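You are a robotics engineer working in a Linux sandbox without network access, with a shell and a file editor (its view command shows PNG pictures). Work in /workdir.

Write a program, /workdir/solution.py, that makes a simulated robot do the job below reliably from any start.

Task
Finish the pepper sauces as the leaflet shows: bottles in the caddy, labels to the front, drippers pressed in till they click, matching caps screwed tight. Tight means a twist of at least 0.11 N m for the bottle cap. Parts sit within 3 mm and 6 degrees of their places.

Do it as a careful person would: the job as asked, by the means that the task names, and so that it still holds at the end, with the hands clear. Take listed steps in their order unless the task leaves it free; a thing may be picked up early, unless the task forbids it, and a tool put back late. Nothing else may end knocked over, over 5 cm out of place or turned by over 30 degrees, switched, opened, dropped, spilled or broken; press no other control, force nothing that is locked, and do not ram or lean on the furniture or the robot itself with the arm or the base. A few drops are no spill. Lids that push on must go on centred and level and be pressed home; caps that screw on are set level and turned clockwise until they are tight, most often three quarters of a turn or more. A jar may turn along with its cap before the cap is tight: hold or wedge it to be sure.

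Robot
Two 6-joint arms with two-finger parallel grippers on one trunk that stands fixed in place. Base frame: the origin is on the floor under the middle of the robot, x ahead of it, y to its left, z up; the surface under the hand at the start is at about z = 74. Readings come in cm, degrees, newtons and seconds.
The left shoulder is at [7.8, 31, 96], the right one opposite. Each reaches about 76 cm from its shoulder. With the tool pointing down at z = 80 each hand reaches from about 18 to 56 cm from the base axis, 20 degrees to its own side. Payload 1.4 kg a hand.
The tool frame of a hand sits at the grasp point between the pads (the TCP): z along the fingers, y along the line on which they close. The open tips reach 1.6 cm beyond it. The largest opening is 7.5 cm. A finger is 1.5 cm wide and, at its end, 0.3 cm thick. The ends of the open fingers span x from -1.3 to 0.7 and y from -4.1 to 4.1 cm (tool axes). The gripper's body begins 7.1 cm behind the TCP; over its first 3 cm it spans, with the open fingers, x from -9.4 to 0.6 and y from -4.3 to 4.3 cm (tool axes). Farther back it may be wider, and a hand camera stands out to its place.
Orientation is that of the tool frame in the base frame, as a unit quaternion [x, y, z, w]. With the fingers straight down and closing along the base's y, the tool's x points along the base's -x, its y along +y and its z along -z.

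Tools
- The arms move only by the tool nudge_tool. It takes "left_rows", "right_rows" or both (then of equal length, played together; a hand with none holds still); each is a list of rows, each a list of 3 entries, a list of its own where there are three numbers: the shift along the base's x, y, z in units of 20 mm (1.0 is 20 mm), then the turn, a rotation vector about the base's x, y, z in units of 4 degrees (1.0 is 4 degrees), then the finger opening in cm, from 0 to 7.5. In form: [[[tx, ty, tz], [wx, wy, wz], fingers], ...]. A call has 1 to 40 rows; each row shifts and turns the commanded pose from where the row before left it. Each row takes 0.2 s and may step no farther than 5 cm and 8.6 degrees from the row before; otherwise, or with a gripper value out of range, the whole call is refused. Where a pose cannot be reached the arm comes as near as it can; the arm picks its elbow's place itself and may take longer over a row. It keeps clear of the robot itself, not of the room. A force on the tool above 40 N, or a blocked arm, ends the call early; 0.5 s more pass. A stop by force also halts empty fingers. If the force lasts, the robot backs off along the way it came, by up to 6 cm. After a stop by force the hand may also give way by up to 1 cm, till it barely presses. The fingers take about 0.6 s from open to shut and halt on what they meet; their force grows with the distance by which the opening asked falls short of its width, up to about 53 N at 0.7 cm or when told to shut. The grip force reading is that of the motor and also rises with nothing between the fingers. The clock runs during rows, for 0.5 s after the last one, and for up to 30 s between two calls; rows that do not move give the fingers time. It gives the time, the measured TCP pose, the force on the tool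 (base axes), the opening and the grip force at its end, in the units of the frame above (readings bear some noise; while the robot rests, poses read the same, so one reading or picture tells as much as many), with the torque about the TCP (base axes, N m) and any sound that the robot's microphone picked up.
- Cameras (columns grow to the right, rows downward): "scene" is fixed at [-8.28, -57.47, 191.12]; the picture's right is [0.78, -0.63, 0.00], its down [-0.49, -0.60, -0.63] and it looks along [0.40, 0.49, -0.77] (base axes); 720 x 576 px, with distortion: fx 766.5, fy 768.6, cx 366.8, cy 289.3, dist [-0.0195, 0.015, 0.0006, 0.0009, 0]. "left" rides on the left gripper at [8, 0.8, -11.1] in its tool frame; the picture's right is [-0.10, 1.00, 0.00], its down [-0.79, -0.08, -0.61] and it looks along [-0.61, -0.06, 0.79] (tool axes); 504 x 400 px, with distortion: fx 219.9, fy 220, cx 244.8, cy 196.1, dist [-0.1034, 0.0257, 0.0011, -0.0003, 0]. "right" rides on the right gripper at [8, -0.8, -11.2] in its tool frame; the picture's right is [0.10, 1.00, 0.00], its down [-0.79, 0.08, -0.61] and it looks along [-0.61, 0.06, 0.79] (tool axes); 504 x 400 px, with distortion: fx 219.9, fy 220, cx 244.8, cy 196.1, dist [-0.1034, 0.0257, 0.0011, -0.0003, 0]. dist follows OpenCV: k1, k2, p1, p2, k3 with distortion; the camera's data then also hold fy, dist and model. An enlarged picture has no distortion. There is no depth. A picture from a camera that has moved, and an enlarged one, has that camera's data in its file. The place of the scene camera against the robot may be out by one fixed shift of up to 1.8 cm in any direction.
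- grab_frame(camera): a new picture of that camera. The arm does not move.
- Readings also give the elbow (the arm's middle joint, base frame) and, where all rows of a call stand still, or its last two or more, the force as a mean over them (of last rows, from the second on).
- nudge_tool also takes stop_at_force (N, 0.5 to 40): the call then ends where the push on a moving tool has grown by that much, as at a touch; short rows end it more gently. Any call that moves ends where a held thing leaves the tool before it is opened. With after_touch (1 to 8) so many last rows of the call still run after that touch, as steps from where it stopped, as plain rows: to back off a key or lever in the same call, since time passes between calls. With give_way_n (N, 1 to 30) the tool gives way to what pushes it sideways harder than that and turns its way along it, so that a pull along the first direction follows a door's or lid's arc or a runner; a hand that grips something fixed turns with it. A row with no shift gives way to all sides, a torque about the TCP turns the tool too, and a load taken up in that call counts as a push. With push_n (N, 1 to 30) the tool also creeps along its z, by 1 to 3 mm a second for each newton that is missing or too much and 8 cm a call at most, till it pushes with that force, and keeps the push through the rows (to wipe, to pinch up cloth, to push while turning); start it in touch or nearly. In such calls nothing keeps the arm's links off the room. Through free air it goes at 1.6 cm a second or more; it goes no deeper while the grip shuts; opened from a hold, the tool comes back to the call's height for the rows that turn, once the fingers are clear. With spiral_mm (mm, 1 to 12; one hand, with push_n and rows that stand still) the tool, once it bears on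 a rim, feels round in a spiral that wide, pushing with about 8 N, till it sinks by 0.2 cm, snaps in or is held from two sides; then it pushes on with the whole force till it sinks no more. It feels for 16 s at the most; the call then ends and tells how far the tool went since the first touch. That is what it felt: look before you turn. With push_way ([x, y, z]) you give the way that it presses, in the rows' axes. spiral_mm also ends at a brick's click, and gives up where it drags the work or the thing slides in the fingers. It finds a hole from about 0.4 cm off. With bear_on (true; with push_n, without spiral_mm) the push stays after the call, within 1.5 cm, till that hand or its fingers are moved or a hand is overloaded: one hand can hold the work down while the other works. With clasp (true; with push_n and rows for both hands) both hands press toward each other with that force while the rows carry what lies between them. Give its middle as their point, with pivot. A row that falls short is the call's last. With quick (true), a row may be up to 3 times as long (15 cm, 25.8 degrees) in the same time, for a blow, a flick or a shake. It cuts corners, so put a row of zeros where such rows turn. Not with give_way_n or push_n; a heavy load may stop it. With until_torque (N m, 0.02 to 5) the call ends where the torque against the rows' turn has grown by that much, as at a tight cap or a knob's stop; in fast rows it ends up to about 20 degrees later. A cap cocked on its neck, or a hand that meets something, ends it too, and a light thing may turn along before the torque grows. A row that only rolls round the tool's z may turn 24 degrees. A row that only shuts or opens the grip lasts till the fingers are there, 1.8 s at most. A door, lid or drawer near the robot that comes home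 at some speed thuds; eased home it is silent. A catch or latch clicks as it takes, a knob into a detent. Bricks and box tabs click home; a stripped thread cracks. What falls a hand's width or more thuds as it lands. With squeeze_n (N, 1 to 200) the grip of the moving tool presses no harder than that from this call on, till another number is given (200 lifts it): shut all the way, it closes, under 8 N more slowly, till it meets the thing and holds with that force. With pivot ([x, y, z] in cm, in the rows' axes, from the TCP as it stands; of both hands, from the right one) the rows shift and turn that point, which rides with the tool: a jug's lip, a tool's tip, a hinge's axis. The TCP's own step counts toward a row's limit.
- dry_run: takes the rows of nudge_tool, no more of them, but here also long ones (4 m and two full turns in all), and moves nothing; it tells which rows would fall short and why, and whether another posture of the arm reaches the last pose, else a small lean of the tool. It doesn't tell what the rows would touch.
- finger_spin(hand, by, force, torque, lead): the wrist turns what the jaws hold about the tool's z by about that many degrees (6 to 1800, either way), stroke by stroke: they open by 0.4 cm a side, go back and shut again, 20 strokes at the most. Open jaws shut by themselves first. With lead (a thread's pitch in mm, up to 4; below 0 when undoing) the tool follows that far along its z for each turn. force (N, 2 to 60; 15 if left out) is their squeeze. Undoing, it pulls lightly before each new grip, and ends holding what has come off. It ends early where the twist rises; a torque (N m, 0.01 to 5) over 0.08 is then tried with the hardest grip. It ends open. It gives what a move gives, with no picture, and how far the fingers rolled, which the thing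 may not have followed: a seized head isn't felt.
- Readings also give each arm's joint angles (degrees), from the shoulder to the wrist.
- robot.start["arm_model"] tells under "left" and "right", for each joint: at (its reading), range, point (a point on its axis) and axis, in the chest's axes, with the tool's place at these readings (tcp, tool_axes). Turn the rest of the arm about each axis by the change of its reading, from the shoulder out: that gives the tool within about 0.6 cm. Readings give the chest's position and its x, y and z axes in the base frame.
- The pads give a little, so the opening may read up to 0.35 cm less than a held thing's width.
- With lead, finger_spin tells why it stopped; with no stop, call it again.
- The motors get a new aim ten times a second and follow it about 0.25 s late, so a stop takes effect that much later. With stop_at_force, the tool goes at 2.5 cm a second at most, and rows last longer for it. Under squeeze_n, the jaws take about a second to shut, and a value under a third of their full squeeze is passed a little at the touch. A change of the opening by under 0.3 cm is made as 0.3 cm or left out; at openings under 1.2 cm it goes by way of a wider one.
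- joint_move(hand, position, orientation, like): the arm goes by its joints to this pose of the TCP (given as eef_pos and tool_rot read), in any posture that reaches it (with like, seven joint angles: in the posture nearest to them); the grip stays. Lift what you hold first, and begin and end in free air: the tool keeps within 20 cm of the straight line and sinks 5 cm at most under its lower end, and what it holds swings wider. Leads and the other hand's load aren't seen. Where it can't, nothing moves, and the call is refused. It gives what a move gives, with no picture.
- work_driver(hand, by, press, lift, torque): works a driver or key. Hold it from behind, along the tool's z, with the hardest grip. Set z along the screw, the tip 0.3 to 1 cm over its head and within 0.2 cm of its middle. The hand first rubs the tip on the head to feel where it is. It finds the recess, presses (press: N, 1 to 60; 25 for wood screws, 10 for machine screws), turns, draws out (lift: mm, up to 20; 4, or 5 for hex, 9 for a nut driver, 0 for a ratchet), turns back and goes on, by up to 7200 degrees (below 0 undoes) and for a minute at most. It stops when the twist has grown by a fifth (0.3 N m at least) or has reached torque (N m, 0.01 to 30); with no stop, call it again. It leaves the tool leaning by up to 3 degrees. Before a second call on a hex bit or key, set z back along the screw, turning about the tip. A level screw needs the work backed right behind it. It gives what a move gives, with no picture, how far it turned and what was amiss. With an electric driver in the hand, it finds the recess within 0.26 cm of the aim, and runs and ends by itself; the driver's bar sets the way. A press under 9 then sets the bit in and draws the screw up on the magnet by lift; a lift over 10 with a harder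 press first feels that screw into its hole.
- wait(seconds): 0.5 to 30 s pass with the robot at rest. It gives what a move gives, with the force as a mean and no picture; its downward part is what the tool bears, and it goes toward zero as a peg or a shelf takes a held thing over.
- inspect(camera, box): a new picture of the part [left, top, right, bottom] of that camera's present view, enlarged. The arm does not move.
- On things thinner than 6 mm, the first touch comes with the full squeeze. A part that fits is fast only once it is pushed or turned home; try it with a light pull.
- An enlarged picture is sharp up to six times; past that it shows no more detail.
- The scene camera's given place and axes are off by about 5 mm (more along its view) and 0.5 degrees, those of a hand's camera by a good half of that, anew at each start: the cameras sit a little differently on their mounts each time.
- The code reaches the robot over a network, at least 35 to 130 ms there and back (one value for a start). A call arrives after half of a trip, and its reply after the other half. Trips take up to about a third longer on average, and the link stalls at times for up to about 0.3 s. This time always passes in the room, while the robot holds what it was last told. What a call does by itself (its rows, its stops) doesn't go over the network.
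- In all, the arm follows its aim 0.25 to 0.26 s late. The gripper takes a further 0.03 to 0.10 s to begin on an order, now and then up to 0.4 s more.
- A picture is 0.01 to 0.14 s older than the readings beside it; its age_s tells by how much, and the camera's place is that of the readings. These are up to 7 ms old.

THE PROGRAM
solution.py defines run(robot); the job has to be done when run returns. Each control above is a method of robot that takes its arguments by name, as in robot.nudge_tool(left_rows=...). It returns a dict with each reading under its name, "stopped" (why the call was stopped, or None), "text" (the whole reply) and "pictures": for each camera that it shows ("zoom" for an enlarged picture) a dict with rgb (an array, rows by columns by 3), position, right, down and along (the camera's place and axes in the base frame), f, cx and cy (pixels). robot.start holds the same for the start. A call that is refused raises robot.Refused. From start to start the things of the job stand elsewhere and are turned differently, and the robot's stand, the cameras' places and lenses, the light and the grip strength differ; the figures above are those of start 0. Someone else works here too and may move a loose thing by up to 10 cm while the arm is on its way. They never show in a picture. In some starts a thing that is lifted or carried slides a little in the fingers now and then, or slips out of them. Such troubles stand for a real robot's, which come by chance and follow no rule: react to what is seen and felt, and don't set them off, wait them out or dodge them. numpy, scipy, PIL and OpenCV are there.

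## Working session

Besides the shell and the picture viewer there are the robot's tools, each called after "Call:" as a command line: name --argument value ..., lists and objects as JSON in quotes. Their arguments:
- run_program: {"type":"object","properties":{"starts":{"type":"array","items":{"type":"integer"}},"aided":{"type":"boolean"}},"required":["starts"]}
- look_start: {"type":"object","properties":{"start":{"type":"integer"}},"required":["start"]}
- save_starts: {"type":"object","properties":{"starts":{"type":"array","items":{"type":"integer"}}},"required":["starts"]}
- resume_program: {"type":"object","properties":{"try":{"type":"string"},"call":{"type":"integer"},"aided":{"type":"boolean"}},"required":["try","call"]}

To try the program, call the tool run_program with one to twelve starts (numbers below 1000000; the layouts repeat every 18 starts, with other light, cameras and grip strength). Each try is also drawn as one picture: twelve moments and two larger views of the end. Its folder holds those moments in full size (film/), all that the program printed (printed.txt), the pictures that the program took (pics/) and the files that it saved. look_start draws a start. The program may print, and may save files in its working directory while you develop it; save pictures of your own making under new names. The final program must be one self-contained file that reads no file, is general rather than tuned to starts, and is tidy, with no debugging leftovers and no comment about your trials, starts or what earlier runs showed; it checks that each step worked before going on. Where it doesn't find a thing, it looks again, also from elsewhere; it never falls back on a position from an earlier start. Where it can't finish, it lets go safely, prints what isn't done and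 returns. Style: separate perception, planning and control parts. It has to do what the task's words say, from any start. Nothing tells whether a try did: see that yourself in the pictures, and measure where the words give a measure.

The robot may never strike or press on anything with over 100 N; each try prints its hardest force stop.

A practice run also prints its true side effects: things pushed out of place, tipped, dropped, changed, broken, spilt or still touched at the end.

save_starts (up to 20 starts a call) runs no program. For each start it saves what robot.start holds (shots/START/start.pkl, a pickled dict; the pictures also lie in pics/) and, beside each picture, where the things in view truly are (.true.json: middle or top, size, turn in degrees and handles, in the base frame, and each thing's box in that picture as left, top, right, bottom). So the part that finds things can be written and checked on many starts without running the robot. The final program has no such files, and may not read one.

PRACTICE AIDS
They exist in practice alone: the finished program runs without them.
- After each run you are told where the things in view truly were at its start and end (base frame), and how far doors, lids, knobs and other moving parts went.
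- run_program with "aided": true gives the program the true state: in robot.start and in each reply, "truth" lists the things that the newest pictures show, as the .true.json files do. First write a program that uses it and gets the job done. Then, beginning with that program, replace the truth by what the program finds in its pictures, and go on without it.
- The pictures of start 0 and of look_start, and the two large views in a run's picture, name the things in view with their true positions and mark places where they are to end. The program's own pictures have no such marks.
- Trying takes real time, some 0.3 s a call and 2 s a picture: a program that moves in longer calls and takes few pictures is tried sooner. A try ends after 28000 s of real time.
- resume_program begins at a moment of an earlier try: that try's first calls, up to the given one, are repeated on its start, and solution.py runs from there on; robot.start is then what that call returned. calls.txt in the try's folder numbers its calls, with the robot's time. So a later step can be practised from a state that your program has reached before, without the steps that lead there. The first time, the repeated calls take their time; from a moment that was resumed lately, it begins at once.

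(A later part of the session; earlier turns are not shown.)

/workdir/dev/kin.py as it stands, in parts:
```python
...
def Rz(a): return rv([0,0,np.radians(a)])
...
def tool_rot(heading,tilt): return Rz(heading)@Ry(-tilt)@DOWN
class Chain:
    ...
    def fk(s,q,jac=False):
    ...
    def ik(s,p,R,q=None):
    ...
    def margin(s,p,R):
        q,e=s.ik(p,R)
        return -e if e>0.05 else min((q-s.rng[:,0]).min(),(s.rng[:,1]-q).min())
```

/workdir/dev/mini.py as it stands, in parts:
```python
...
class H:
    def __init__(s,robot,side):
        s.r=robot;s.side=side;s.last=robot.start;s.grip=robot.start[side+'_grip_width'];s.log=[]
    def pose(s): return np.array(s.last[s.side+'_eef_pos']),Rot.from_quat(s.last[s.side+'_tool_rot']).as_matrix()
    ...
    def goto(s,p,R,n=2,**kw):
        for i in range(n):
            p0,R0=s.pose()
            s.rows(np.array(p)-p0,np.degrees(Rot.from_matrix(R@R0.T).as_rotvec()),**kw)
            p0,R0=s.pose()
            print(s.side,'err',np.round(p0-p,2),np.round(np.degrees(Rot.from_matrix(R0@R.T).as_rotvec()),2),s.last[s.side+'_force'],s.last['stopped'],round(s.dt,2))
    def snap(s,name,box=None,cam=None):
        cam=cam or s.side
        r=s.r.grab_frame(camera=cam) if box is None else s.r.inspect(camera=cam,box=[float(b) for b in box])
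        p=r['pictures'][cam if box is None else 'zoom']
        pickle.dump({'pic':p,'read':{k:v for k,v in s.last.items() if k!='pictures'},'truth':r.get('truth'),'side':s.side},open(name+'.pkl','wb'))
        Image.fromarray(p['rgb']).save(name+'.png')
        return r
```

Call:
run_program --starts '[16]' --aided true

```text
start 16: the program ran to its end; ended at 52 s after 65 calls; force stops 0; side effects: none; picture: runs/003_start16/film.png
truly, at the start (base frame, cm): sauce caddy middle [32.9, -1.3, 76.0], turned -83.0 degrees; pepper sauce bottle middle [44.8, 16.2, 79.9], turned 134.0 degrees; pepper sauce bottle middle [43.4, 32.8, 79.9], turned -161.0 degrees; pepper sauce bottle middle [23.2, 14.4, 79.9], turned -98.0 degrees; dripper middle [26.9, -20.2, 76.0], turned -75.0 degrees; bottle cap middle [50.7, -29.3, 75.7], turned -90.0 degrees; dripper middle [28.2, -25.0, 76.0], turned -75.0 degrees; bottle cap middle [50.1, -16.6, 75.7], turned -84.0 degrees; dripper middle [29.5, -29.8, 76.0], turned -75.0 degrees; bottle cap middle [38.0, -32.9, 75.7], turned -113.0 degrees; dripper rest middle [28.2, -25.0, 74.8], turned -75.0 degrees; measuring cup middle [25.0, -61.0, 93.6], turned -90.0 degrees; leaflet middle [66.6, -22.0, 87.3], turned 90.0 degrees; rice jar middle [36.5, -63.0, 99.2], turned -80.0 degrees
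truly, at the end (base frame, cm): sauce caddy middle [32.9, -1.3, 76.0], turned -83.0 degrees; pepper sauce bottle middle [44.8, 16.2, 79.9], turned 134.0 degrees; pepper sauce bottle middle [43.4, 32.8, 79.9], turned -161.0 degrees; pepper sauce bottle middle [23.2, 14.4, 79.9], turned -98.0 degrees; dripper middle [26.9, -20.2, 76.0], turned -75.0 degrees; bottle cap middle [50.7, -29.3, 75.7], turned -90.0 degrees; dripper middle [28.2, -25.0, 76.0], turned -75.0 degrees; bottle cap middle [50.1, -16.6, 75.7], turned -84.0 degrees; dripper middle [29.5, -29.8, 76.0], turned -75.0 degrees; bottle cap middle [38.0, -32.9, 75.7], turned -113.0 degrees; dripper rest middle [28.2, -25.0, 74.8], turned -75.0 degrees; leaflet middle [65.6, 26.9, 87.3], turned -90.0 degrees; measuring cup middle [25.0, -61.0, 93.6], turned -90.0 degrees; leaflet middle [66.6, -22.0, 87.3], turned 90.0 degrees; rice jar middle [36.5, -63.0, 99.2], turned -80.0 degrees
01], [0.2, -0.05, 0.14]]
0 -1 [[0.02, -0.01, 0.0], [0.02, -0.02, 0.01], [0.01, -0.04, 0.01], [0.0, -0.05, 0.02], [-0.05, -0.08, 0.02], [-0.05, -0.1, 0.03]]
1 1 [[0.06, 0.05, 0.0], [0.02, 0.13, -0.08], [-0.1, 0.29, -0.23], [-0.1, 0.31, -0.23], [-0.15, 0.34, -0.33], [-0.15, 0.36, -0.34]]
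1 -1 [[0.0, 0.0, 0.0], [0.0, -0.01, -0.01], [-0.02, -0.01, -0.01], [-0.05, -0.04, -0.01], [-0.04, -0.03, -0.02], [-0.07, -0.05, 0.0]]
2 1 [[-0.02, 0.0, 0.01], [-0.03, 0.01, 0.02], [-0.09, -0.01, 0.03], [0.02, -0.08, 0.2], [-0.02, -0.02, 0.23], [-0.01, -0.08, 0.37]]
2 -1 [[0.02, 0.02, 0.0], [0.04, 0.01, 0.0], [0.05, 0.0, 0.0], [0.07, 0.0, 0.03], [0.09, -0.01, 0.03], [0.09, -0.02, 0.02]]
left err [ 0.08 -0.14 -0.4 ] [0.46 0.46 1.38] [0.6, -0.4, -1.1] None 1.42
left err [ 0.    0.06 -0.36] [ 0.    0.69 -0.8 ] [1.2, -0.5, -1.2] None 0.75
left err [-0.02  0.03  0.07] [-0.23 -0.34 -0.8 ] [0.8, -1.5, -1.0] None 0.52
0.7000043392181396 taken ['stopped', 'text', 'taken', 'truth', 'pictures']
right err [-0.09  0.01  0.32] [ 1.15 -0.11  0.92] [-2.6, -2.1, -0.5] None 1.45
right err [ 0.05 -0.06  0.08] [ 0.   -0.11 -0.57] [-2.6, -3.3, -0.6] None 0.5
right err [0.14 0.02 0.12] [-0.11  0.   -0.69] [-2.9, -2.7, -1.0] None 0.49
right err [-0.77  0.18 -0.73] [-1.26  2.52 -0.92] [2.1, 0.5, -1.9] None 1.72
right err [ 0.59 -0.05  0.06] [-0.23 -1.38  0.92] [2.8, 0.8, -1.0] None 0.67
right err [ 0.42 -0.09  0.02] [-0.34 -1.15  1.03] [1.9, 0.8, -0.6] None 0.5
clock: 47.5
left_eef_pos: [30.02, 30.05, 98.13]
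left_tool_rot: [0.006, 1.0, -0.002, 0.004]
left_force: [1.9, -0.8, -0.7]
left_mean force: [0.63, -0.54, -0.44]
left_torque: [0.04, -0.05, 0.0]
left_grip_width: 7.5
left_gripper_force: 0.0
left_joint angles: [-0.2, 2.1, 0.0, 102.1, 75.3, 89.8, -0.9]
left_elbow: [9.02, 30.01, 122.42]
right_eef_pos: [28.53, -25.05, 81.03]
right_tool_rot: [-0.008, 1.0, -0.002, 0.009]
right_force: [1.7, 0.7, 0.6]
right_mean force: [1.65, 0.86, -0.54]
right_torque: [-0.02, 0.0, 0.04]
right_grip_width: 0.0
right_gripper_force: 41.7
right_joint angles: [10.7, 13.1, 0.0, 131.7, 34.2, 90.4, 9.8]
right_elbow: [13.89, -28.52, 121.71]
right joints allow a turn about the tool's z of: [110.0, -140.0]
chest position: [-0.01, 0.01, 95.99]
chest axes: [[1.0, 0.0, 0.0], [0.0, 1.0, 0.0], [0.0, 0.0, 1.0]]
left err [-0.59 -0.22  0.67] [-0.11 -0.57  0.34] [-2.8, -0.1, -1.6] None 1.2
left err [ 0.17 -0.11  0.06] [-0.11 -0.46  0.11] [-3.2, -1.0, -1.4] None 0.5
left err [ 0.17 -0.08  0.06] [-0.11 -0.46 -0.23] [-3.4, -0.6, 0.0] None 0.49
```

```bash
cd /workdir; head -34 runs/003_start16/printed.txt | cut -c1-400; cat > dev/mos.py <<'EOF'
import sys,numpy as np
from PIL import Image
out=sys.argv[1];cols=int(sys.argv[2]);W=int(sys.argv[3]);fs=sys.argv[4:]
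ims=[Image.open(f).convert('RGB') for f in fs]
Hh=int(W*0.8)
rows=(len(ims)+cols-1)//cols
m=Image.new('RGB',(W*cols,Hh*rows))
for i,im in enumerate(ims):
    s=min(W/im.width,Hh/im.height)
    m.paste(im.resize((int(im.width*s),int(im.height*s)),Image.LANCZOS),((i%cols)*W,(i//cols)*Hh))
m.save(out)
EOF
cd runs/003_start16; python3 ../../dev/mos.py ../../pics/z.png 4 500 a1.png a1z.png s1.png a2.png a2z.png a3z.png a4z.png b1z.png; ls pics | head -20; ls pics | wc -l
```

```text
clock: 0.8
left_eef_pos: [27.06, 3.46, 96.98]
left_tool_rot: [0.007, 1.0, -0.001, 0.004]
left_force: [-0.5, -1.0, -0.3]
left_mean force: [-0.17, 0.11, -0.16]
left_torque: [0.02, 0.02, 0.0]
left_grip_width: 7.5
left_gripper_force: 0.1
left_joint angles: [46.4, 20.9, 0.0, 82.0, 76.7, 90.2, 45.6]
left_elbow: [13.89, 21.71, 120.67]
right_eef_pos: [31.72, -23.42, 96.82]
right_tool_rot: [-0.001, 1.0, 0.005, 0.0]
right_force: [0.5, -0.2, -0.3]
right_mean force: [0.09, 0.15, -0.45]
right_torque: [-0.02, 0.01, 0.01]
right_grip_width: 7.5
right_gripper_force: 0.1
right_joint angles: [12.0, 7.8, 0.0, 98.9, 73.2, 89.4, 11.9]
right_elbow: [11.49, -28.79, 122.21]
left joints allow a turn about the tool's z of: [170.0, -70.0]
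chest position: [-0.01, 0.01, 95.99]
chest axes: [[1.0, 0.0, 0.0], [0.0, 1.0, 0.0], [0.0, 0.0, 1.0]] ['stopped', 'text', 'clock', 'left_eef_pos', 'left_tool_rot', 'left_force', 'left_mean force', 'left_torque', 'left_grip_width', 'left_gripper_force', 'left_joint angles', 'left_elbow', 'right_eef_pos', 'right_tool_rot', 'right_force', 'right_mean force', 'right_torque', 'right_grip_width', 'right_gripper_force', 'right_joint angles',
[27.06  3.46 96.98]
[27.06  3.46 96.98]
0 1 [[0.02, 0.03, -0.01], [0.06, 0.06, -0.01], [0.1, 0.09, -0.01], [0.1, 0.08, -0.01], [0.11, 0.09, -0.01], [0.2, -0.05, 0.14]]
0 -1 [[0.02, -0.01, 0.0], [0.02, -0.02, 0.01], [0.01, -0.04, 0.01], [0.0, -0.05, 0.02], [-0.05, -0.08, 0.02], [-0.05, -0.1, 0.03]]
1 1 [[0.06, 0.05, 0.0], [0.02, 0.13, -0.08], [-0.1, 0.29, -0.23], [-0.1, 0.31, -0.23], [-0.15, 0.34, -0.33], [-0.15, 0.36, -0.34]]
1 -1 [[0.0, 0.0, 0.0], [0.0, -0.01, -0.01], [-0.02, -0.01, -0.01], [-0.05, -0.04, -0.01], [-0.04, -0.03, -0.02], [-0.07, -0.05, 0.0]]
2 1 [[-0.02, 0.0, 0.01], [-0.03, 0.01, 0.02], [-0.09, -0.01, 0.03], [0.02, -0.08, 0.2], [-0.02, -0.02, 0.23], [-0.01, -0.08, 0.37]]
2 -1 [[0.02, 0.02, 0.0], [0.04, 0.01, 0.0], [0.05, 0.0, 0.0], [0.07, 0.0, 0.03], [0.09, -0.01, 0.03], [0.09, -0.02, 0.02]]
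left err [ 0.08 -0.14 -0.4 ] [0.46 0.46 1.38] [0.6, -0.4, -1.1] None 1.42
left err [ 0.    0.06 -0.36] [ 0.    0.69 -0.8 ] [1.2, -0.5, -1.2] None 0.75
left err [-0.02  0.03  0.07] [-0.23 -0.34 -0.8 ] [0.8, -1.5, -1.0] None 0.52
0.7000043392181396 taken ['stopped', 'text', 'taken', 'truth', 'pictures']
000_left.json
000_left.png
000_right.json
000_right.png
000_scene.json
000_scene.png
049_right.json
049_right.png
054_right.json
054_right.png
055_zoom.json
055_zoom.png
056_scene.json
056_scene.png
060_right.json
060_right.png
061_zoom.json
061_zoom.png
064_right.json
064_right.png
30
```

View /workdir/pics/z.png

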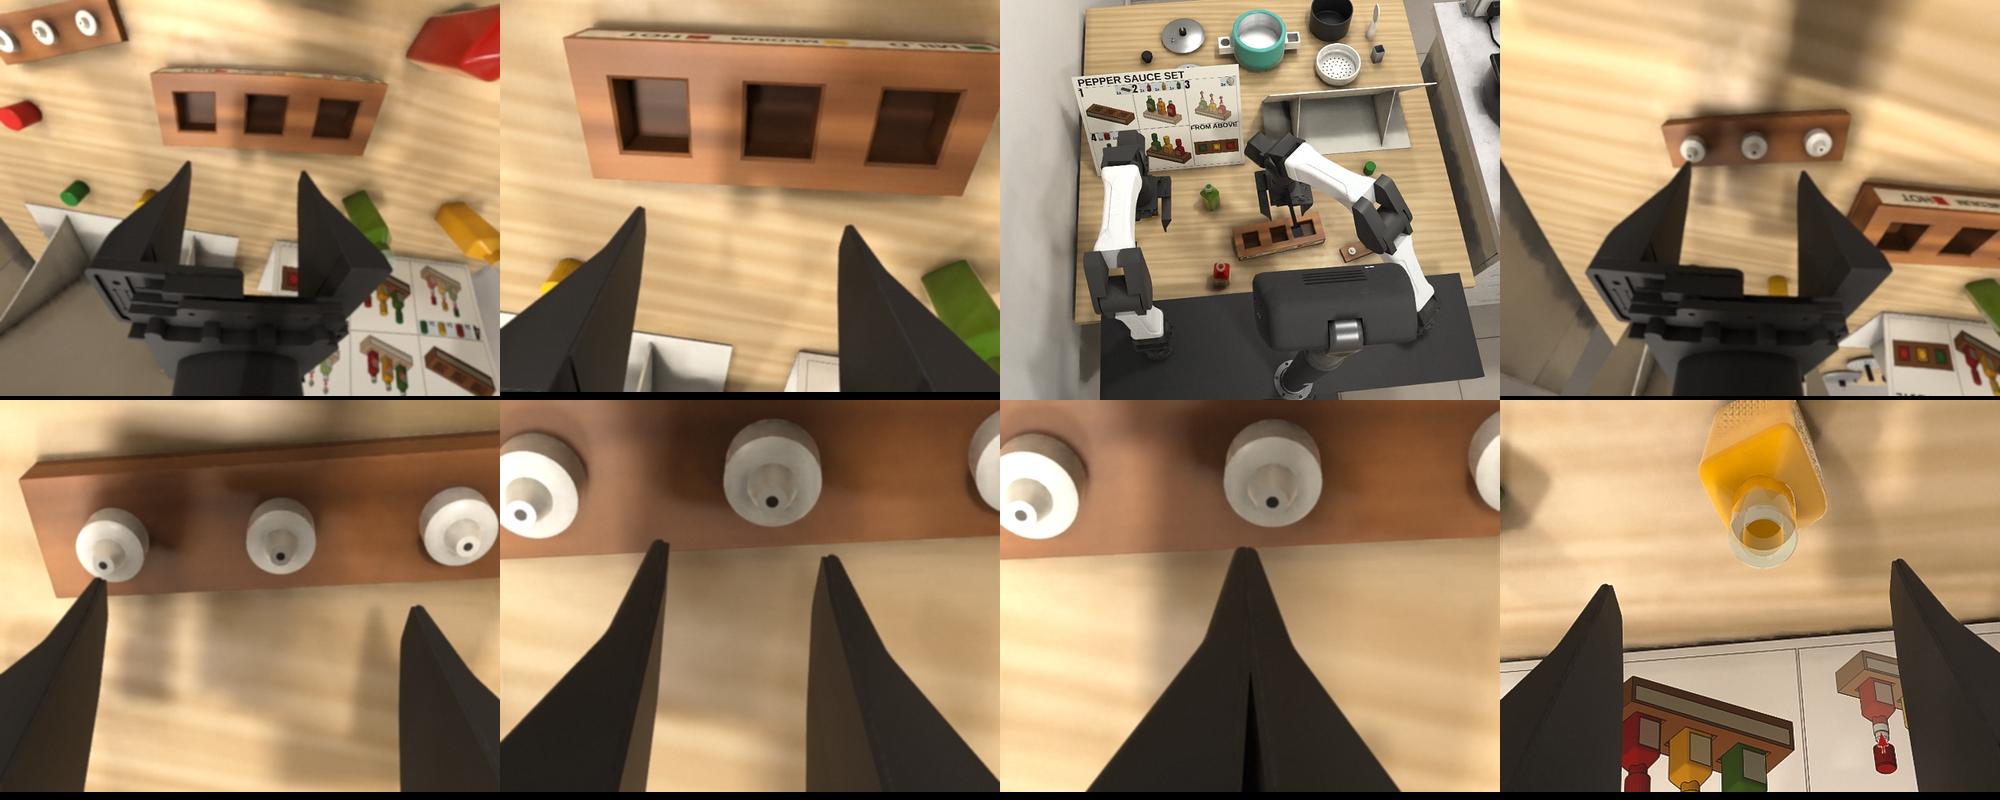

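```bash
cd /workdir; cat > dev/e2.py <<'EOF'
def run(robot):
    rng=np.random.default_rng(1)
    arms={s:H(robot,s) for s in ['left','right']}
    cad=[t for t in robot.start['truth'] if t['name']=='sauce caddy'][0]
    c=np.array(cad['centre'])
    pickle.dump({k:v for k,v in robot.start.items() if k!='pictures'},open('start.pkl','wb'))
    arms['left'].goto([26,36,98],tool_rot(0,0),n=1)
    log=[]
    for side in ['right','left']:
        A=arms[side]; sg=1 if side=='left' else -1
        ch=Chain(robot.start['arm_model'][side],np.array(robot.start['chest position']))
        A.last=arms['left'].last if side=='right' else arms['right'].last
        pc,Rc=A.pose()
        def cmd(p,R,tag):
            nonlocal pc,Rc
            A.rows(p-pc,np.degrees(Rot.from_matrix(R@Rc.T).as_rotvec()))
            pc,Rc=p,R
            log.append((side,tag,p,R,{k:v for k,v in A.last.items() if k.startswith(side)}))
        k=0
        while k<14:
            p=np.array([c[0]+rng.uniform(-4,5),c[1]+rng.uniform(-7,7),rng.uniform(90,95)])
            rad=np.degrees(np.arctan2(p[1]-30*sg,p[0]-6))
            R=tool_rot(rad+rng.uniform(-70,70),rng.choice([0,0,0,15,25]))
            if ch.margin(p,R)<8: continue
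            cmd(p,R,'big'); A.snap(f'{side}{k}',[60,0,440,300]); k+=1
        p=np.array([36,10*sg,90.]);R=tool_rot(-20*sg,0)
        cmd(p,R,'big')
        q0,_=ch.ik(p,R); q=q0.copy()
        v=np.ones(6)
        for i in range(70):
            step=np.array([.15,.15,.15,.5,.5,.5])*rng.uniform(0.3,2.0,6)
            v=np.where(np.abs(q+v*step-q0)>np.array([1.2,1.2,1.2,3.5,3.5,3.5]),-v,v)
            q=q+v*step
            cmd(*ch.fk(q),'small')
        cmd(np.array([26,33*sg,98.]),tool_rot(0,0),'big')
    pickle.dump(log,open('log.pkl','wb'))
    arms['left'].snap('scene',cam='scene')
EOF
cat dev/kin.py dev/mini.py dev/e2.py > solution.py
```

```text
(no output)
```

Call:
run_program --starts '[16,34,6]' --aided true

```text
start 16: the program ran to its end; ended at 191 s after 202 calls; force stops 0; side effects: none; picture: runs/004_start16/film.png
truly, at the start (base frame, cm): sauce caddy middle [32.9, -1.3, 76.0], turned -83.0 degrees; pepper sauce bottle middle [44.8, 16.2, 79.9], turned 134.0 degrees; pepper sauce bottle middle [43.4, 32.8, 79.9], turned -161.0 degrees; pepper sauce bottle middle [23.2, 14.4, 79.9], turned -98.0 degrees; dripper middle [26.9, -20.2, 76.0], turned -75.0 degrees; bottle cap middle [50.7, -29.3, 75.7], turned -90.0 degrees; dripper middle [28.2, -25.0, 76.0], turned -75.0 degrees; bottle cap middle [50.1, -16.6, 75.7], turned -84.0 degrees; dripper middle [29.5, -29.8, 76.0], turned -75.0 degrees; bottle cap middle [38.0, -32.9, 75.7], turned -113.0 degrees; dripper rest middle [28.2, -25.0, 74.8], turned -75.0 degrees; measuring cup middle [25.0, -61.0, 93.6], turned -90.0 degrees; leaflet middle [66.6, -22.0, 87.3], turned 90.0 degrees; rice jar middle [36.5, -63.0, 99.2], turned -80.0 degrees
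truly, at the end (base frame, cm): sauce caddy middle [32.9, -1.3, 76.0], turned -83.0 degrees; pepper sauce bottle middle [44.8, 16.2, 79.9], turned 134.0 degrees; pepper sauce bottle middle [43.4, 32.8, 79.9], turned -161.0 degrees; pepper sauce bottle middle [23.2, 14.4, 79.9], turned -98.0 degrees; dripper middle [26.9, -20.2, 76.0], turned -75.0 degrees; bottle cap middle [50.7, -29.3, 75.7], turned -90.0 degrees; dripper middle [28.2, -25.0, 76.0], turned -75.0 degrees; bottle cap middle [50.1, -16.6, 75.7], turned -84.0 degrees; dripper middle [29.5, -29.8, 76.0], turned -75.0 degrees; bottle cap middle [38.0, -32.9, 75.7], turned -113.0 degrees; dripper rest middle [28.2, -25.0, 74.8], turned -75.0 degrees; measuring cup middle [25.0, -61.0, 93.6], turned -90.0 degrees; rice jar middle [36.5, -63.0, 99.2], turned -80.0 degrees; leaflet middle [65.6, 26.9, 87.3], turned -90.0 degrees
truly, parts that move: rice cooker heat dial turns from 210 (shut) to 0 (open) degrees: 210 at the start, 210 to 210 on the way, 210 at the end
left err [ 0.11 -0.08 -0.17] [ 0.69 -0.34  1.6 ] [-1.6, -0.2, -1.4] None 1.81

start 34: the program ran to its end; ended at 192 s after 202 calls; force stops 0; side effects: none; picture: runs/004_start34/film.png
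truly, at the start (base frame, cm): sauce caddy middle [32.9, -1.3, 76.0], turned -83.0 degrees; pepper sauce bottle middle [44.8, 16.2, 79.9], turned 134.0 degrees; pepper sauce bottle middle [43.4, 32.8, 79.9], turned -161.0 degrees; pepper sauce bottle middle [23.2, 14.4, 79.9], turned -98.0 degrees; dripper middle [26.9, -20.2, 76.0], turned -75.0 degrees; bottle cap middle [50.7, -29.3, 75.7], turned -90.0 degrees; dripper middle [28.2, -25.0, 76.0], turned -75.0 degrees; bottle cap middle [50.1, -16.6, 75.7], turned -84.0 degrees; dripper middle [29.5, -29.8, 76.0], turned -75.0 degrees; bottle cap middle [38.0, -32.9, 75.7], turned -113.0 degrees; dripper rest middle [28.2, -25.0, 74.8], turned -75.0 degrees; measuring cup middle [25.0, -61.0, 93.6], turned -90.0 degrees; leaflet middle [66.6, -22.0, 87.3], turned 90.0 degrees
truly, at the end (base frame, cm): sauce caddy middle [32.9, -1.3, 76.0], turned -83.0 degrees; pepper sauce bottle middle [44.8, 16.2, 79.9], turned 134.0 degrees; pepper sauce bottle middle [43.4, 32.8, 79.9], turned -161.0 degrees; pepper sauce bottle middle [23.2, 14.4, 79.9], turned -98.0 degrees; dripper middle [26.9, -20.2, 76.0], turned -75.0 degrees; bottle cap middle [50.7, -29.3, 75.7], turned -90.0 degrees; dripper middle [28.2, -25.0, 76.0], turned -75.0 degrees; bottle cap middle [50.1, -16.6, 75.7], turned -84.0 degrees; dripper middle [29.5, -29.8, 76.0], turned -75.0 degrees; bottle cap middle [38.0, -32.9, 75.7], turned -113.0 degrees; dripper rest middle [28.2, -25.0, 74.8], turned -75.0 degrees; measuring cup middle [25.0, -61.0, 93.6], turned -90.0 degrees; rice jar middle [36.5, -63.0, 99.2], turned -80.0 degrees; leaflet middle [65.6, 26.9, 87.3], turned -90.0 degrees
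left err [ 0.03 -0.15 -0.1 ] [ 0.57 -0.34  1.38] [-1.3, -0.6, -0.5] None 1.93

start 6: the program crashed; ended at 0 s after 1 calls; force stops 0; side effects: none; picture: runs/004_start6/film.png
truly, at the start (base frame, cm): sauce caddy middle [35.2, 5.5, 76.0], turned -69.0 degrees; pepper sauce bottle middle [49.8, 19.5, 79.9], turned -41.0 degrees; pepper sauce bottle middle [37.6, 36.2, 79.9], turned -53.0 degrees; pepper sauce bottle middle [22.0, 11.9, 79.9], turned -103.0 degrees; dripper middle [20.6, -19.7, 76.0], turned -55.0 degrees; bottle cap middle [41.4, -31.2, 75.7], turned -146.0 degrees; dripper middle [23.5, -23.8, 76.0], turned -55.0 degrees; bottle cap middle [32.7, -23.2, 75.7], turned 95.0 degrees; dripper middle [26.4, -27.9, 76.0], turned -55.0 degrees; bottle cap middle [34.6, -14.4, 75.7], turned -95.0 degrees; dripper rest middle [23.5, -23.8, 74.8], turned -55.0 degrees; leaflet middle [66.6, -17.0, 87.3], turned 90.0 degrees
truly, at the end (base frame, cm): sauce caddy middle [35.2, 5.5, 76.0], turned -69.0 degrees; pepper sauce bottle middle [49.8, 19.5, 79.9], turned -41.0 degrees; pepper sauce bottle middle [37.6, 36.2, 79.9], turned -53.0 degrees; pepper sauce bottle middle [22.0, 11.9, 79.9], turned -103.0 degrees; dripper middle [20.6, -19.7, 76.0], turned -55.0 degrees; bottle cap middle [41.4, -31.2, 75.7], turned -146.0 degrees; dripper middle [23.5, -23.8, 76.0], turned -55.0 degrees; bottle cap middle [32.7, -23.2, 75.7], turned 95.0 degrees; dripper middle [26.4, -27.9, 76.0], turned -55.0 degrees; bottle cap middle [34.6, -14.4, 75.7], turned -95.0 degrees; dripper rest middle [23.5, -23.8, 74.8], turned -55.0 degrees; leaflet middle [66.6, -17.0, 87.3], turned 90.0 degrees
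Traceback (most recent call last):
  File "solution.py", line 74, in run
    arms['left'].goto([26,36,98],tool_rot(0,0),n=1)
    ~~~~~~~~~~~~~~~~~^^^^^^^^^^^^^^^^^^^^^^^^^^^^^^
  File "solution.py", line 58, in goto
    s.rows(np.array(p)-p0,np.degrees(Rot.from_matrix(R@R0.T).as_rotvec()),**kw)
    ~~~~~~^^^^^^^^^^^^^^^^^^^^^^^^^^^^^^^^^^^^^^^^^^^^^^^^^^^^^^^^^^^^^^^^^^^^^
  File "solution.py", line 52, in rows
    s.last=s.r.nudge_tool(**{s.side+'_rows':rows[i:i+40]},**kw)
           ~~~~~~~~~~~~~~^^^^^^^^^^^^^^^^^^^^^^^^^^^^^^^^^^^^^^
Refused: 7.51 is not a number from 0 to 7.5
```

```bash
ls /workdir/runs
```

```text
002_start7
003_start16
004_start16
004_start34
004_start6
```

```bash
cd /workdir/dev; cat > an2.py <<'EOF'
from kin import *
import pickle,sys,cv2
from PIL import Image
W,Hh=330,230
img=np.full((Hh*4,W*6,3),255,np.uint8)
row=0
for run in ['004_start16','004_start34']:
  st=pickle.load(open(f'../runs/{run}/start.pkl','rb')); log=pickle.load(open(f'../runs/{run}/log.pkl','rb'))
  for side in ['right','left']:
    ch=Chain(st['arm_model'][side],np.array(st['chest position']))
    L=[l for l in log if l[0]==side]
    qc=np.array([ch.ik(l[2],l[3])[0] for l in L]); qm=np.array([l[4][side+'_joint angles'] for l in L])[:,[0,1,3,4,5,6]]
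    fk=np.array([ch.fk(q)[0]-l[4][side+'_eef_pos'] for q,l in zip(qm,L)])
    print(run,side,'fk err',np.abs(fk).max(0).round(2))
    print(np.round((qm-qc)[:15],1).T)
    for j in range(6):
        a=qc[14:-1,j]-qc[14,j]; b=qm[14:-1,j]-qc[14,j]; s=(60 if j<3 else 22)
        pts=np.c_[j*W+W/2+a*s,row*Hh+Hh/2-b*s].astype(np.int32)
        cv2.line(img,(j*W+W//2-100,row*Hh+Hh//2+100),(j*W+W//2+100,row*Hh+Hh//2-100),(200,200,200))
        cv2.polylines(img,[pts],False,(0,0,255))
        for p in pts: cv2.circle(img,tuple(map(int,p)),2,(255,0,0),-1)
    row+=1
Image.fromarray(img).save('../pics/z.png')
EOF
python3 an2.py; cd ..; python3 -c "
import pickle
for r in ['004_start16','004_start34']:
    p=pickle.load(open(f'runs/{r}/scene.pkl','rb'))['pic']; print({k:v for k,v in p.items() if k!='rgb'})
    p=pickle.load(open(f'runs/{r}/right0.pkl','rb'))['pic']; print({k:v for k,v in p.items() if k!='rgb'},p['rgb'].shape)
"
```

```text
004_start16 right fk err [0.07 0.06 0.08]
[[-0.3  0.3  0.2  0.3 -0.6 -0.5  0.4  0.3 -0.3  0.4 -0.6 -0.4 -0.5  0.2
   0.2]
 [-1.4  1.4  1.7 -1.2 -0.4 -0.5 -1.  -0.7  1.9  1.  -0.7 -1.6 -1.   1.6
   1.5]
 [ 1.3 -0.2 -0.9  1.2  0.9 -0.5  0.8  0.5 -0.9 -0.8 -0.8  1.8  0.6 -0.5
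  -0.6]
 [-1.   0.4  1.3 -1.8 -0.6  0.5  0.7 -1.   0.9 -0.7  1.1 -2.5  0.6 -0.9
   0.8]
 [-0.6 -0.4 -0.8  0.6  0.2  0.2  0.8 -0.8  0.9  0.9 -1.2 -1.3  0.6  0.6
   0.2]
 [ 1.1 -1.9  0.3 -1.4  1.5 -2.4  1.8 -2.   1.8  1.1 -1.5 -2.1  1.7 -1.9
   1.7]]
004_start16 left fk err [0.05 0.08 0.05]
[[-0.4 -0.1  0.2  0.7  0.5 -0.3 -0.1  0.3  0.2  0.5 -0.1 -0.4  0.1 -0.1
   0.3]
 [-0.5 -1.4 -0.4  1.7  1.7 -1.2  1.  -2.1  1.3 -0.9 -1.1 -1.3  1.6  0.8
  -1.8]
 [ 0.7  1.4 -1.4 -1.5 -1.3  1.1 -0.4  2.6 -0.8  0.7  0.5  1.3 -0.4  0.3
   0.9]
 [ 1.2 -0.9  0.   2.2 -0.2 -1.3 -0.2 -1.9  1.6 -0.7  1.1 -1.3  0.7 -0.3
  -0.9]
 [-0.1  1.2 -1.5  0.6 -1.  -1.  -1.4 -1.5  0.5  0.9 -0.9 -0.8 -0.7 -1.5
   0.1]
 [ 0.6  1.6 -1.3 -1.6 -1.4 -2.1 -2.6  0.4  1.7  1.6 -1.8 -2.4  0.9 -2.6
   1.7]]
004_start34 right fk err [0.09 0.06 0.06]
[[-0.1  0.6  0.3  0.6 -0.1 -0.1  0.6  0.6  0.1  0.4  0.1 -0.4 -0.3  0.6
   0.8]
 [-1.3  2.2  1.4 -0.7 -0.3 -0.4 -1.  -1.2  1.5  1.1 -0.5 -1.1 -0.6  2.1
   1.7]
 [ 0.9 -1.5 -0.4  0.6  0.7 -0.8  1.   1.2 -0.4 -0.6 -0.7  0.8 -0.3 -1.2
  -0.7]
 [-0.7  1.   2.6 -1.8 -0.8  0.9  0.  -1.3  0.2 -1.   1.  -1.9  0.3 -0.5
   1. ]
 [-0.5 -0.4 -0.6  0.8  0.3  0.3  1.  -0.5  0.5  0.7 -0.8 -0.9  0.5  0.7
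   0.5]
 [ 1.9 -1.5  1.1 -1.2  2.1 -2.   2.2 -1.7  1.3  1.2 -1.4 -2.   0.8 -1.6
   2.5]]
004_start34 left fk err [0.09 0.06 0.07]
[[-0.5 -0.3  0.1  0.8  0.1 -0.2 -0.4  0.5  0.2  0.4 -0.1 -0.3 -0.1 -0.4
   0.1]
 [-0.4 -0.8 -1.   2.   1.7 -0.5  1.4 -2.   1.9 -0.6 -1.1 -1.3  1.4  1.
  -0.8]
 [ 0.4  0.5 -0.2 -1.7 -0.6  0.3  0.5  3.3 -1.3  0.5  1.   1.4 -0.1  0.1
   0.2]
 [ 1.3 -0.5 -0.8  2.5 -1.  -1.  -0.7 -2.9  2.  -0.7  0.6 -1.4  0.7  0.
  -0.4]
 [ 0.2  1.3 -1.4  0.9 -1.1 -0.7 -1.7 -1.6  0.7  1.1 -1.2 -0.7 -0.6 -1.5
   0.3]
 [ 0.4  1.6 -0.9 -1.8 -1.4 -1.9 -2.5  0.8  2.   1.7 -2.3 -2.   0.9 -2.3
   1.7]]
{'position': array([-13.49,  11.  , 212.81]), 'right': array([-0.0853, -0.9964,  0.    ]), 'down': array([-0.9215,  0.0789, -0.3804]), 'along': array([ 0.379 , -0.0324, -0.9248]), 'f': 766.5, 'cx': 366.8, 'cy': 289.3, 'fy': 768.6, 'dist': array([-0.0195,  0.015 ,  0.0006,  0.0009,  0.    ]), 'model': 'radial', 'age_s': 0.119}
{'position': array([ 37.41,  -2.31, 102.25]), 'right': array([-0.8743, -0.4853, -0.0103]), 'down': array([-0.3844,  0.6792,  0.6253]), 'along': array([-0.2965,  0.5506, -0.7804]), 'f': 260.7, 'cx': 244.6, 'cy': 260.8, 'age_s': 0.025} (396, 504, 3)
{'position': array([  2.54,   0.54, 146.59]), 'right': array([ 0.0752, -0.9972,  0.    ]), 'down': array([-0.8951, -0.0675, -0.4408]), 'along': array([ 0.4395,  0.0331, -0.8976]), 'f': 367.4, 'cx': 366.8, 'cy': 289.3, 'fy': 368.4, 'dist': array([-0.0195,  0.015 ,  0.0006,  0.0009,  0.    ]), 'model': 'radial', 'age_s': 0.096}
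{'position': array([ 37.28,  -2.31, 102.4 ]), 'right': array([-0.8762, -0.4819, -0.0119]), 'down': array([-0.3832,  0.6813,  0.6237]), 'along': array([-0.2926,  0.551 , -0.7816]), 'f': 260.7, 'cx': 244.6, 'cy': 260.8, 'age_s': 0.112} (396, 504, 3)
```

View /workdir/pics/z.png

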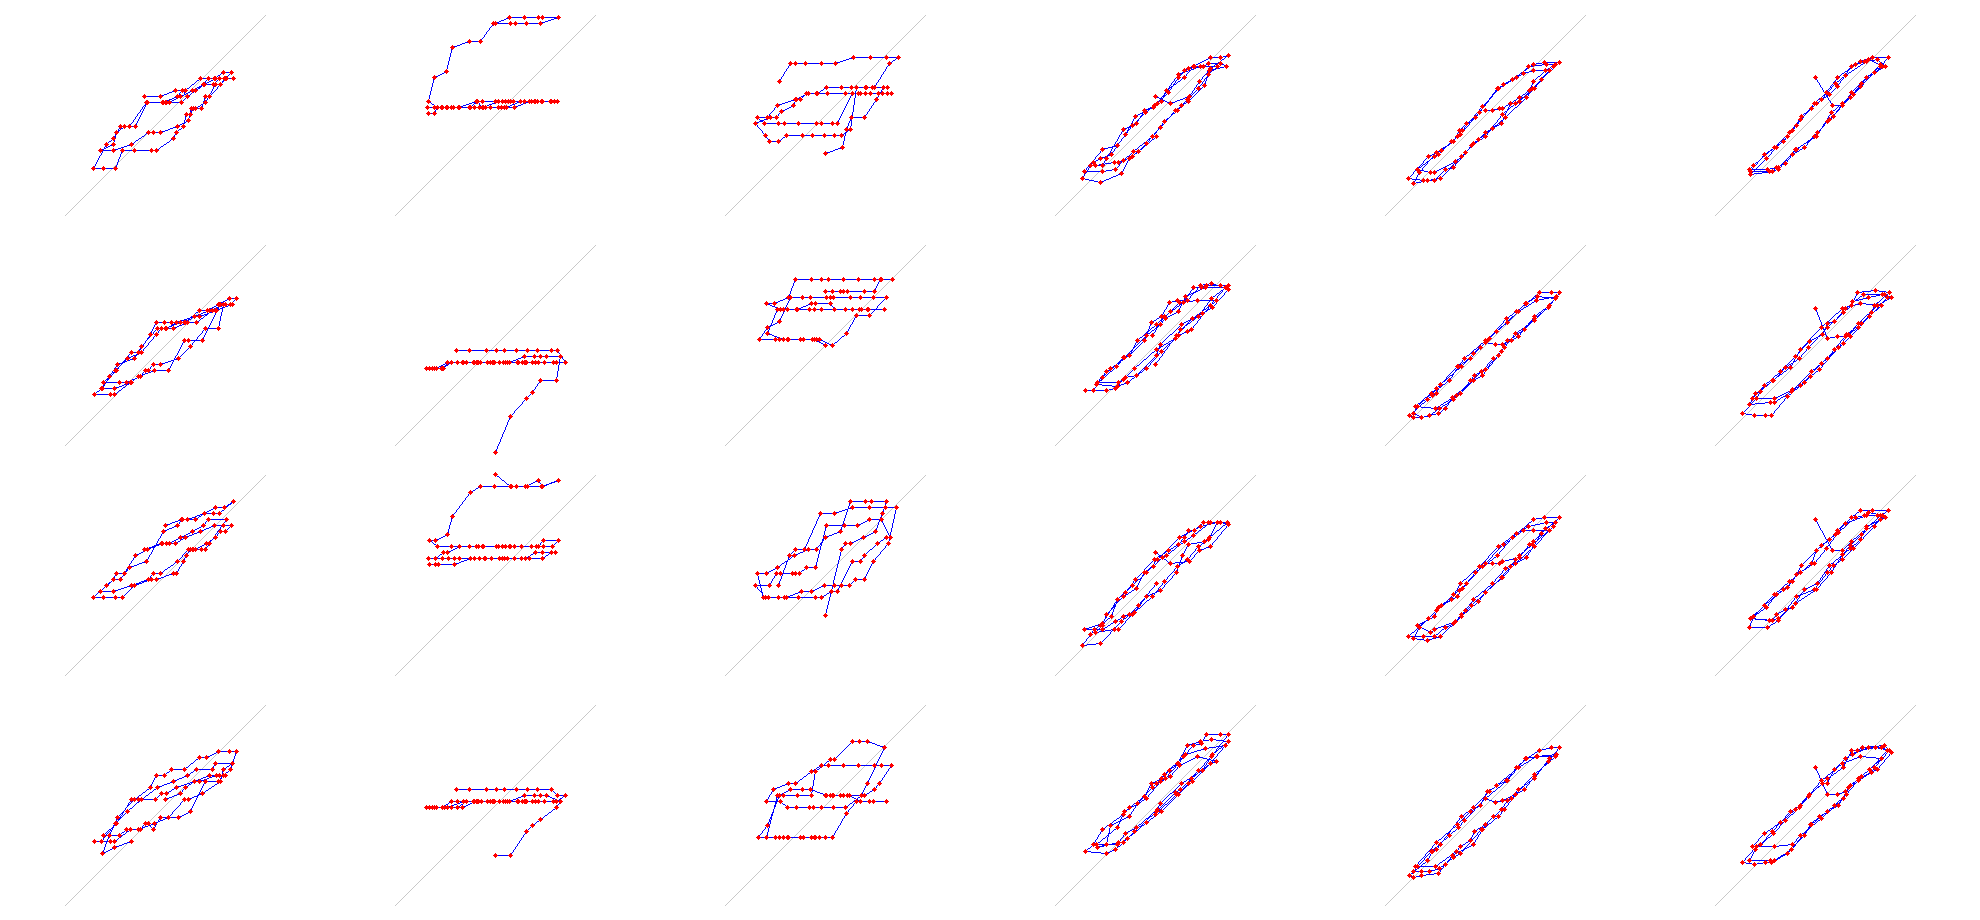

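```bash
cd /workdir/dev; cat > geo.py <<'EOF'
import json,cv2,numpy as np
from PIL import Image
from kin import *
def load(n):
    j=json.load(open(f'../runs/002_start7/pics/{n}_zoom.json')); im=np.array(Image.open(f'../runs/002_start7/pics/{n}_zoom.png').convert('RGB'))
    return j,im
def rect(j,im,o,ex,ey,w,h,s):
    R=np.array([j['right'],j['down'],j['along']]);c=np.array(j['position'])
    u,v=np.meshgrid((np.arange(int(w*s))-w*s/2)/s,(np.arange(int(h*s))-h*s/2)/s)
    P=o+u[...,None]*ex+v[...,None]*ey
    Q=(P-c)@R.T
    out=cv2.remap(im,(j['f']*Q[...,0]/Q[...,2]+j['cx']).astype('f4'),(j['f']*Q[...,1]/Q[...,2]+j['cy']).astype('f4'),cv2.INTER_CUBIC)
    for k in range(-int(w/2),int(w/2)+1):
        x=int(w*s/2+k*s); cv2.line(out,(x,0),(x,12 if k else 25),(0,0,255),1)
    for k in range(-int(h/2),int(h/2)+1):
        y=int(h*s/2+k*s); cv2.line(out,(0,y),(12 if k else 25,y),(0,0,255),1)
    return out
j,im=load('002')
R=Rz(22)
a=rect(j,im,np.array([48.8,-4.9,78]),R[:,0],-R[:,1],28,13,50)
b=rect(j,im,np.array([48.8,-4.9,76])-4*R[:,1],R[:,0],np.array([0,0,-1]),28,8,50)
Image.fromarray(np.vstack([a,b])).save('../pics/z.png')
EOF
python3 geo.py
```

```text
(no output)
```

View /workdir/pics/z.png

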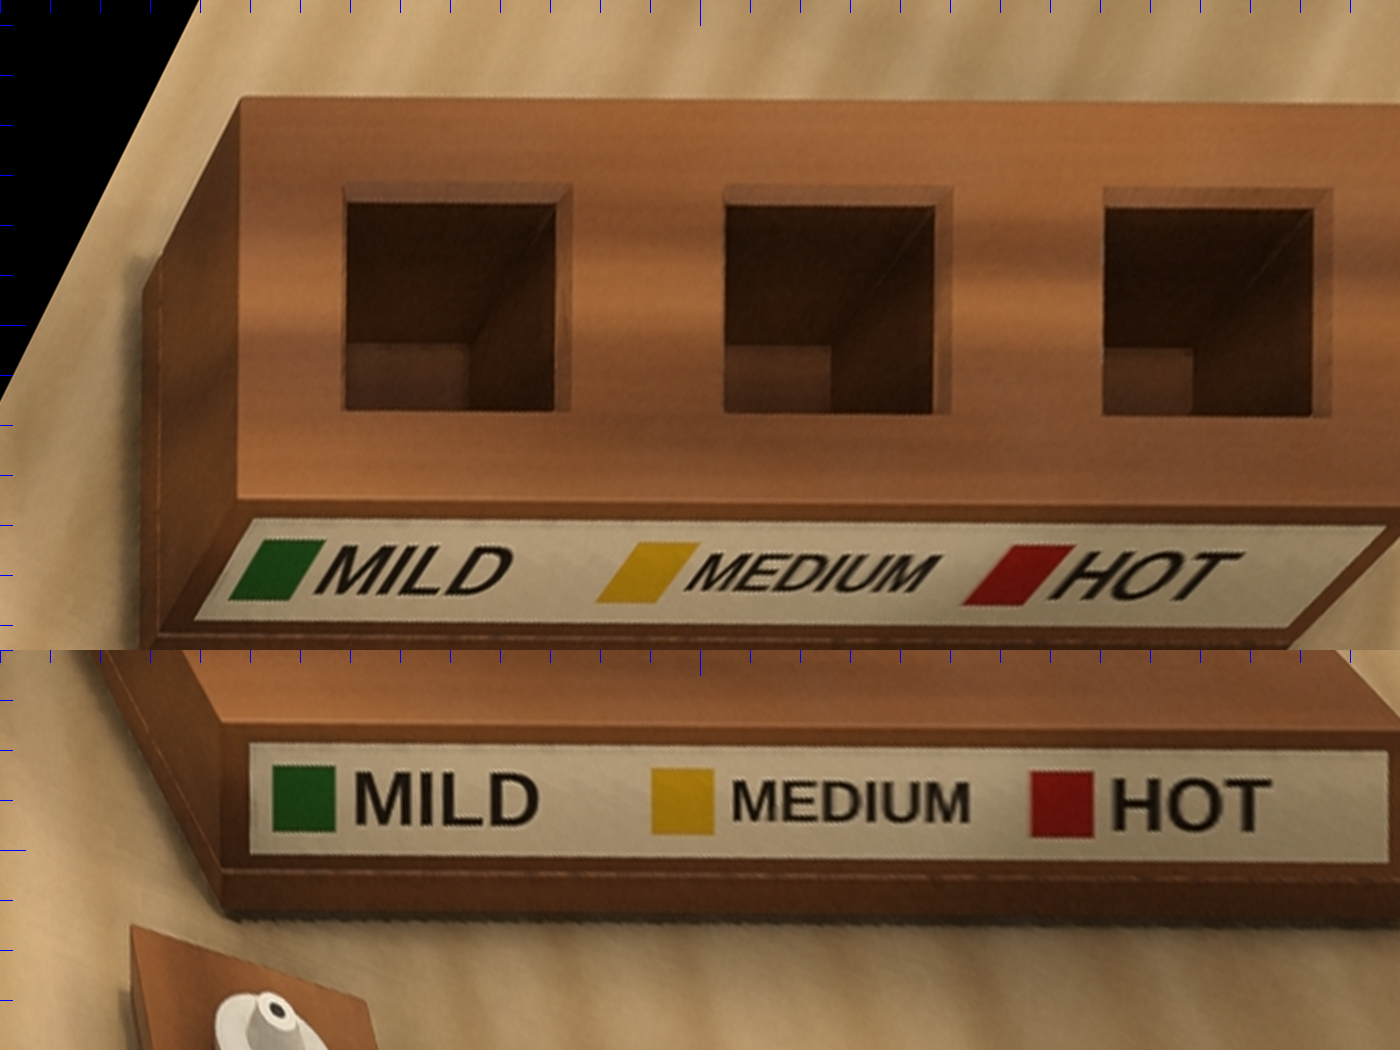

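```bash
cd /workdir; cat >> dev/mini.py <<'EOF'
    def zoom_at(s,name,P,size,cam=None):
        cam=cam or s.side
        p=s.r.grab_frame(camera=cam)['pictures'][cam]
        R=np.array([p['right'],p['down'],p['along']]);Q=R@(np.array(P)-p['position'])
        u=p['f']*Q[:2]/Q[2]+[p['cx'],p['cy']];h=p['f']*size/Q[2]/2
        hh,ww=p['rgb'].shape[:2]
        return s.snap(name,[max(0,u[0]-h*1.25),max(0,u[1]-h),min(ww,u[0]+h*1.25),min(hh,u[1]+h)],cam)
EOF
sed -i "s/s.grip=robot.start\[side+'_grip_width'\]/s.grip=min(7.5,robot.start[side+'_grip_width'])/" dev/mini.py
cat > dev/e3.py <<'EOF'
def run(robot):
    L=H(robot,'left');Rr=H(robot,'right')
    pickle.dump({k:v for k,v in robot.start.items() if k!='pictures'},open('start.pkl','wb'))
    T=robot.start['truth']
    b=np.array([43.4,32.8,80.5])
    k=0
    for h,t,back,up in [(0,45,6,7),(19,35,3,8),(-40,45,6,7),(60,30,3,8),(0,0,-2,11),(40,0,0,10)]:
        R=tool_rot(h,t)
        p=b+np.array([0,0,up])-Rz(h)@[back,0,0]
        L.goto(p+[0,0,6],R,n=1); L.goto(p,R,n=1,extra=3); L.zoom_at(f'b{k}',b,19)
        L.zoom_at(f'n{k}',b+[0,0,4],8); k+=1
        L.goto(p+[0,0,6],R,n=1)
    L.goto([30,36,98],tool_rot(0,0),n=1)
    Rr.last=L.last
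    k=0
    for P,nm in [([28.2,-25,76.2],'d'),([38,-32.9,75.7],'c')]:
      for k,(h,t,back,up) in enumerate([(15,40,3,7),(15,20,1,5),(15,0,0,5)]):
        R=tool_rot(h,t)
        p=np.array(P)+np.array([0,0,up])-Rz(h)@[back,0,0]
        Rr.goto(p+[0,0,4],R,n=1); Rr.goto(p,R,n=1,extra=3); Rr.zoom_at(f'{nm}{k}',P,7); Rr.zoom_at(f'{nm}w{k}',P,18)
        Rr.goto(p+[0,0,4],R,n=1)
    Rr.goto([32,-10,92],tool_rot(0,0),n=1)
    L.last=Rr.last
    L.goto([32,14,94],tool_rot(-60,30),n=1)
    L.zoom_at('g0',[32,-10,97],22); Rr.zoom_at('g1',[32,-10,97],26,cam='scene')
    Rr.goto([32,-10,92],tool_rot(90,0),n=1);  L.zoom_at('g2',[32,-10,97],22)
EOF
cat dev/kin.py dev/mini.py dev/e3.py > solution.py
```

```text
(no output)
```

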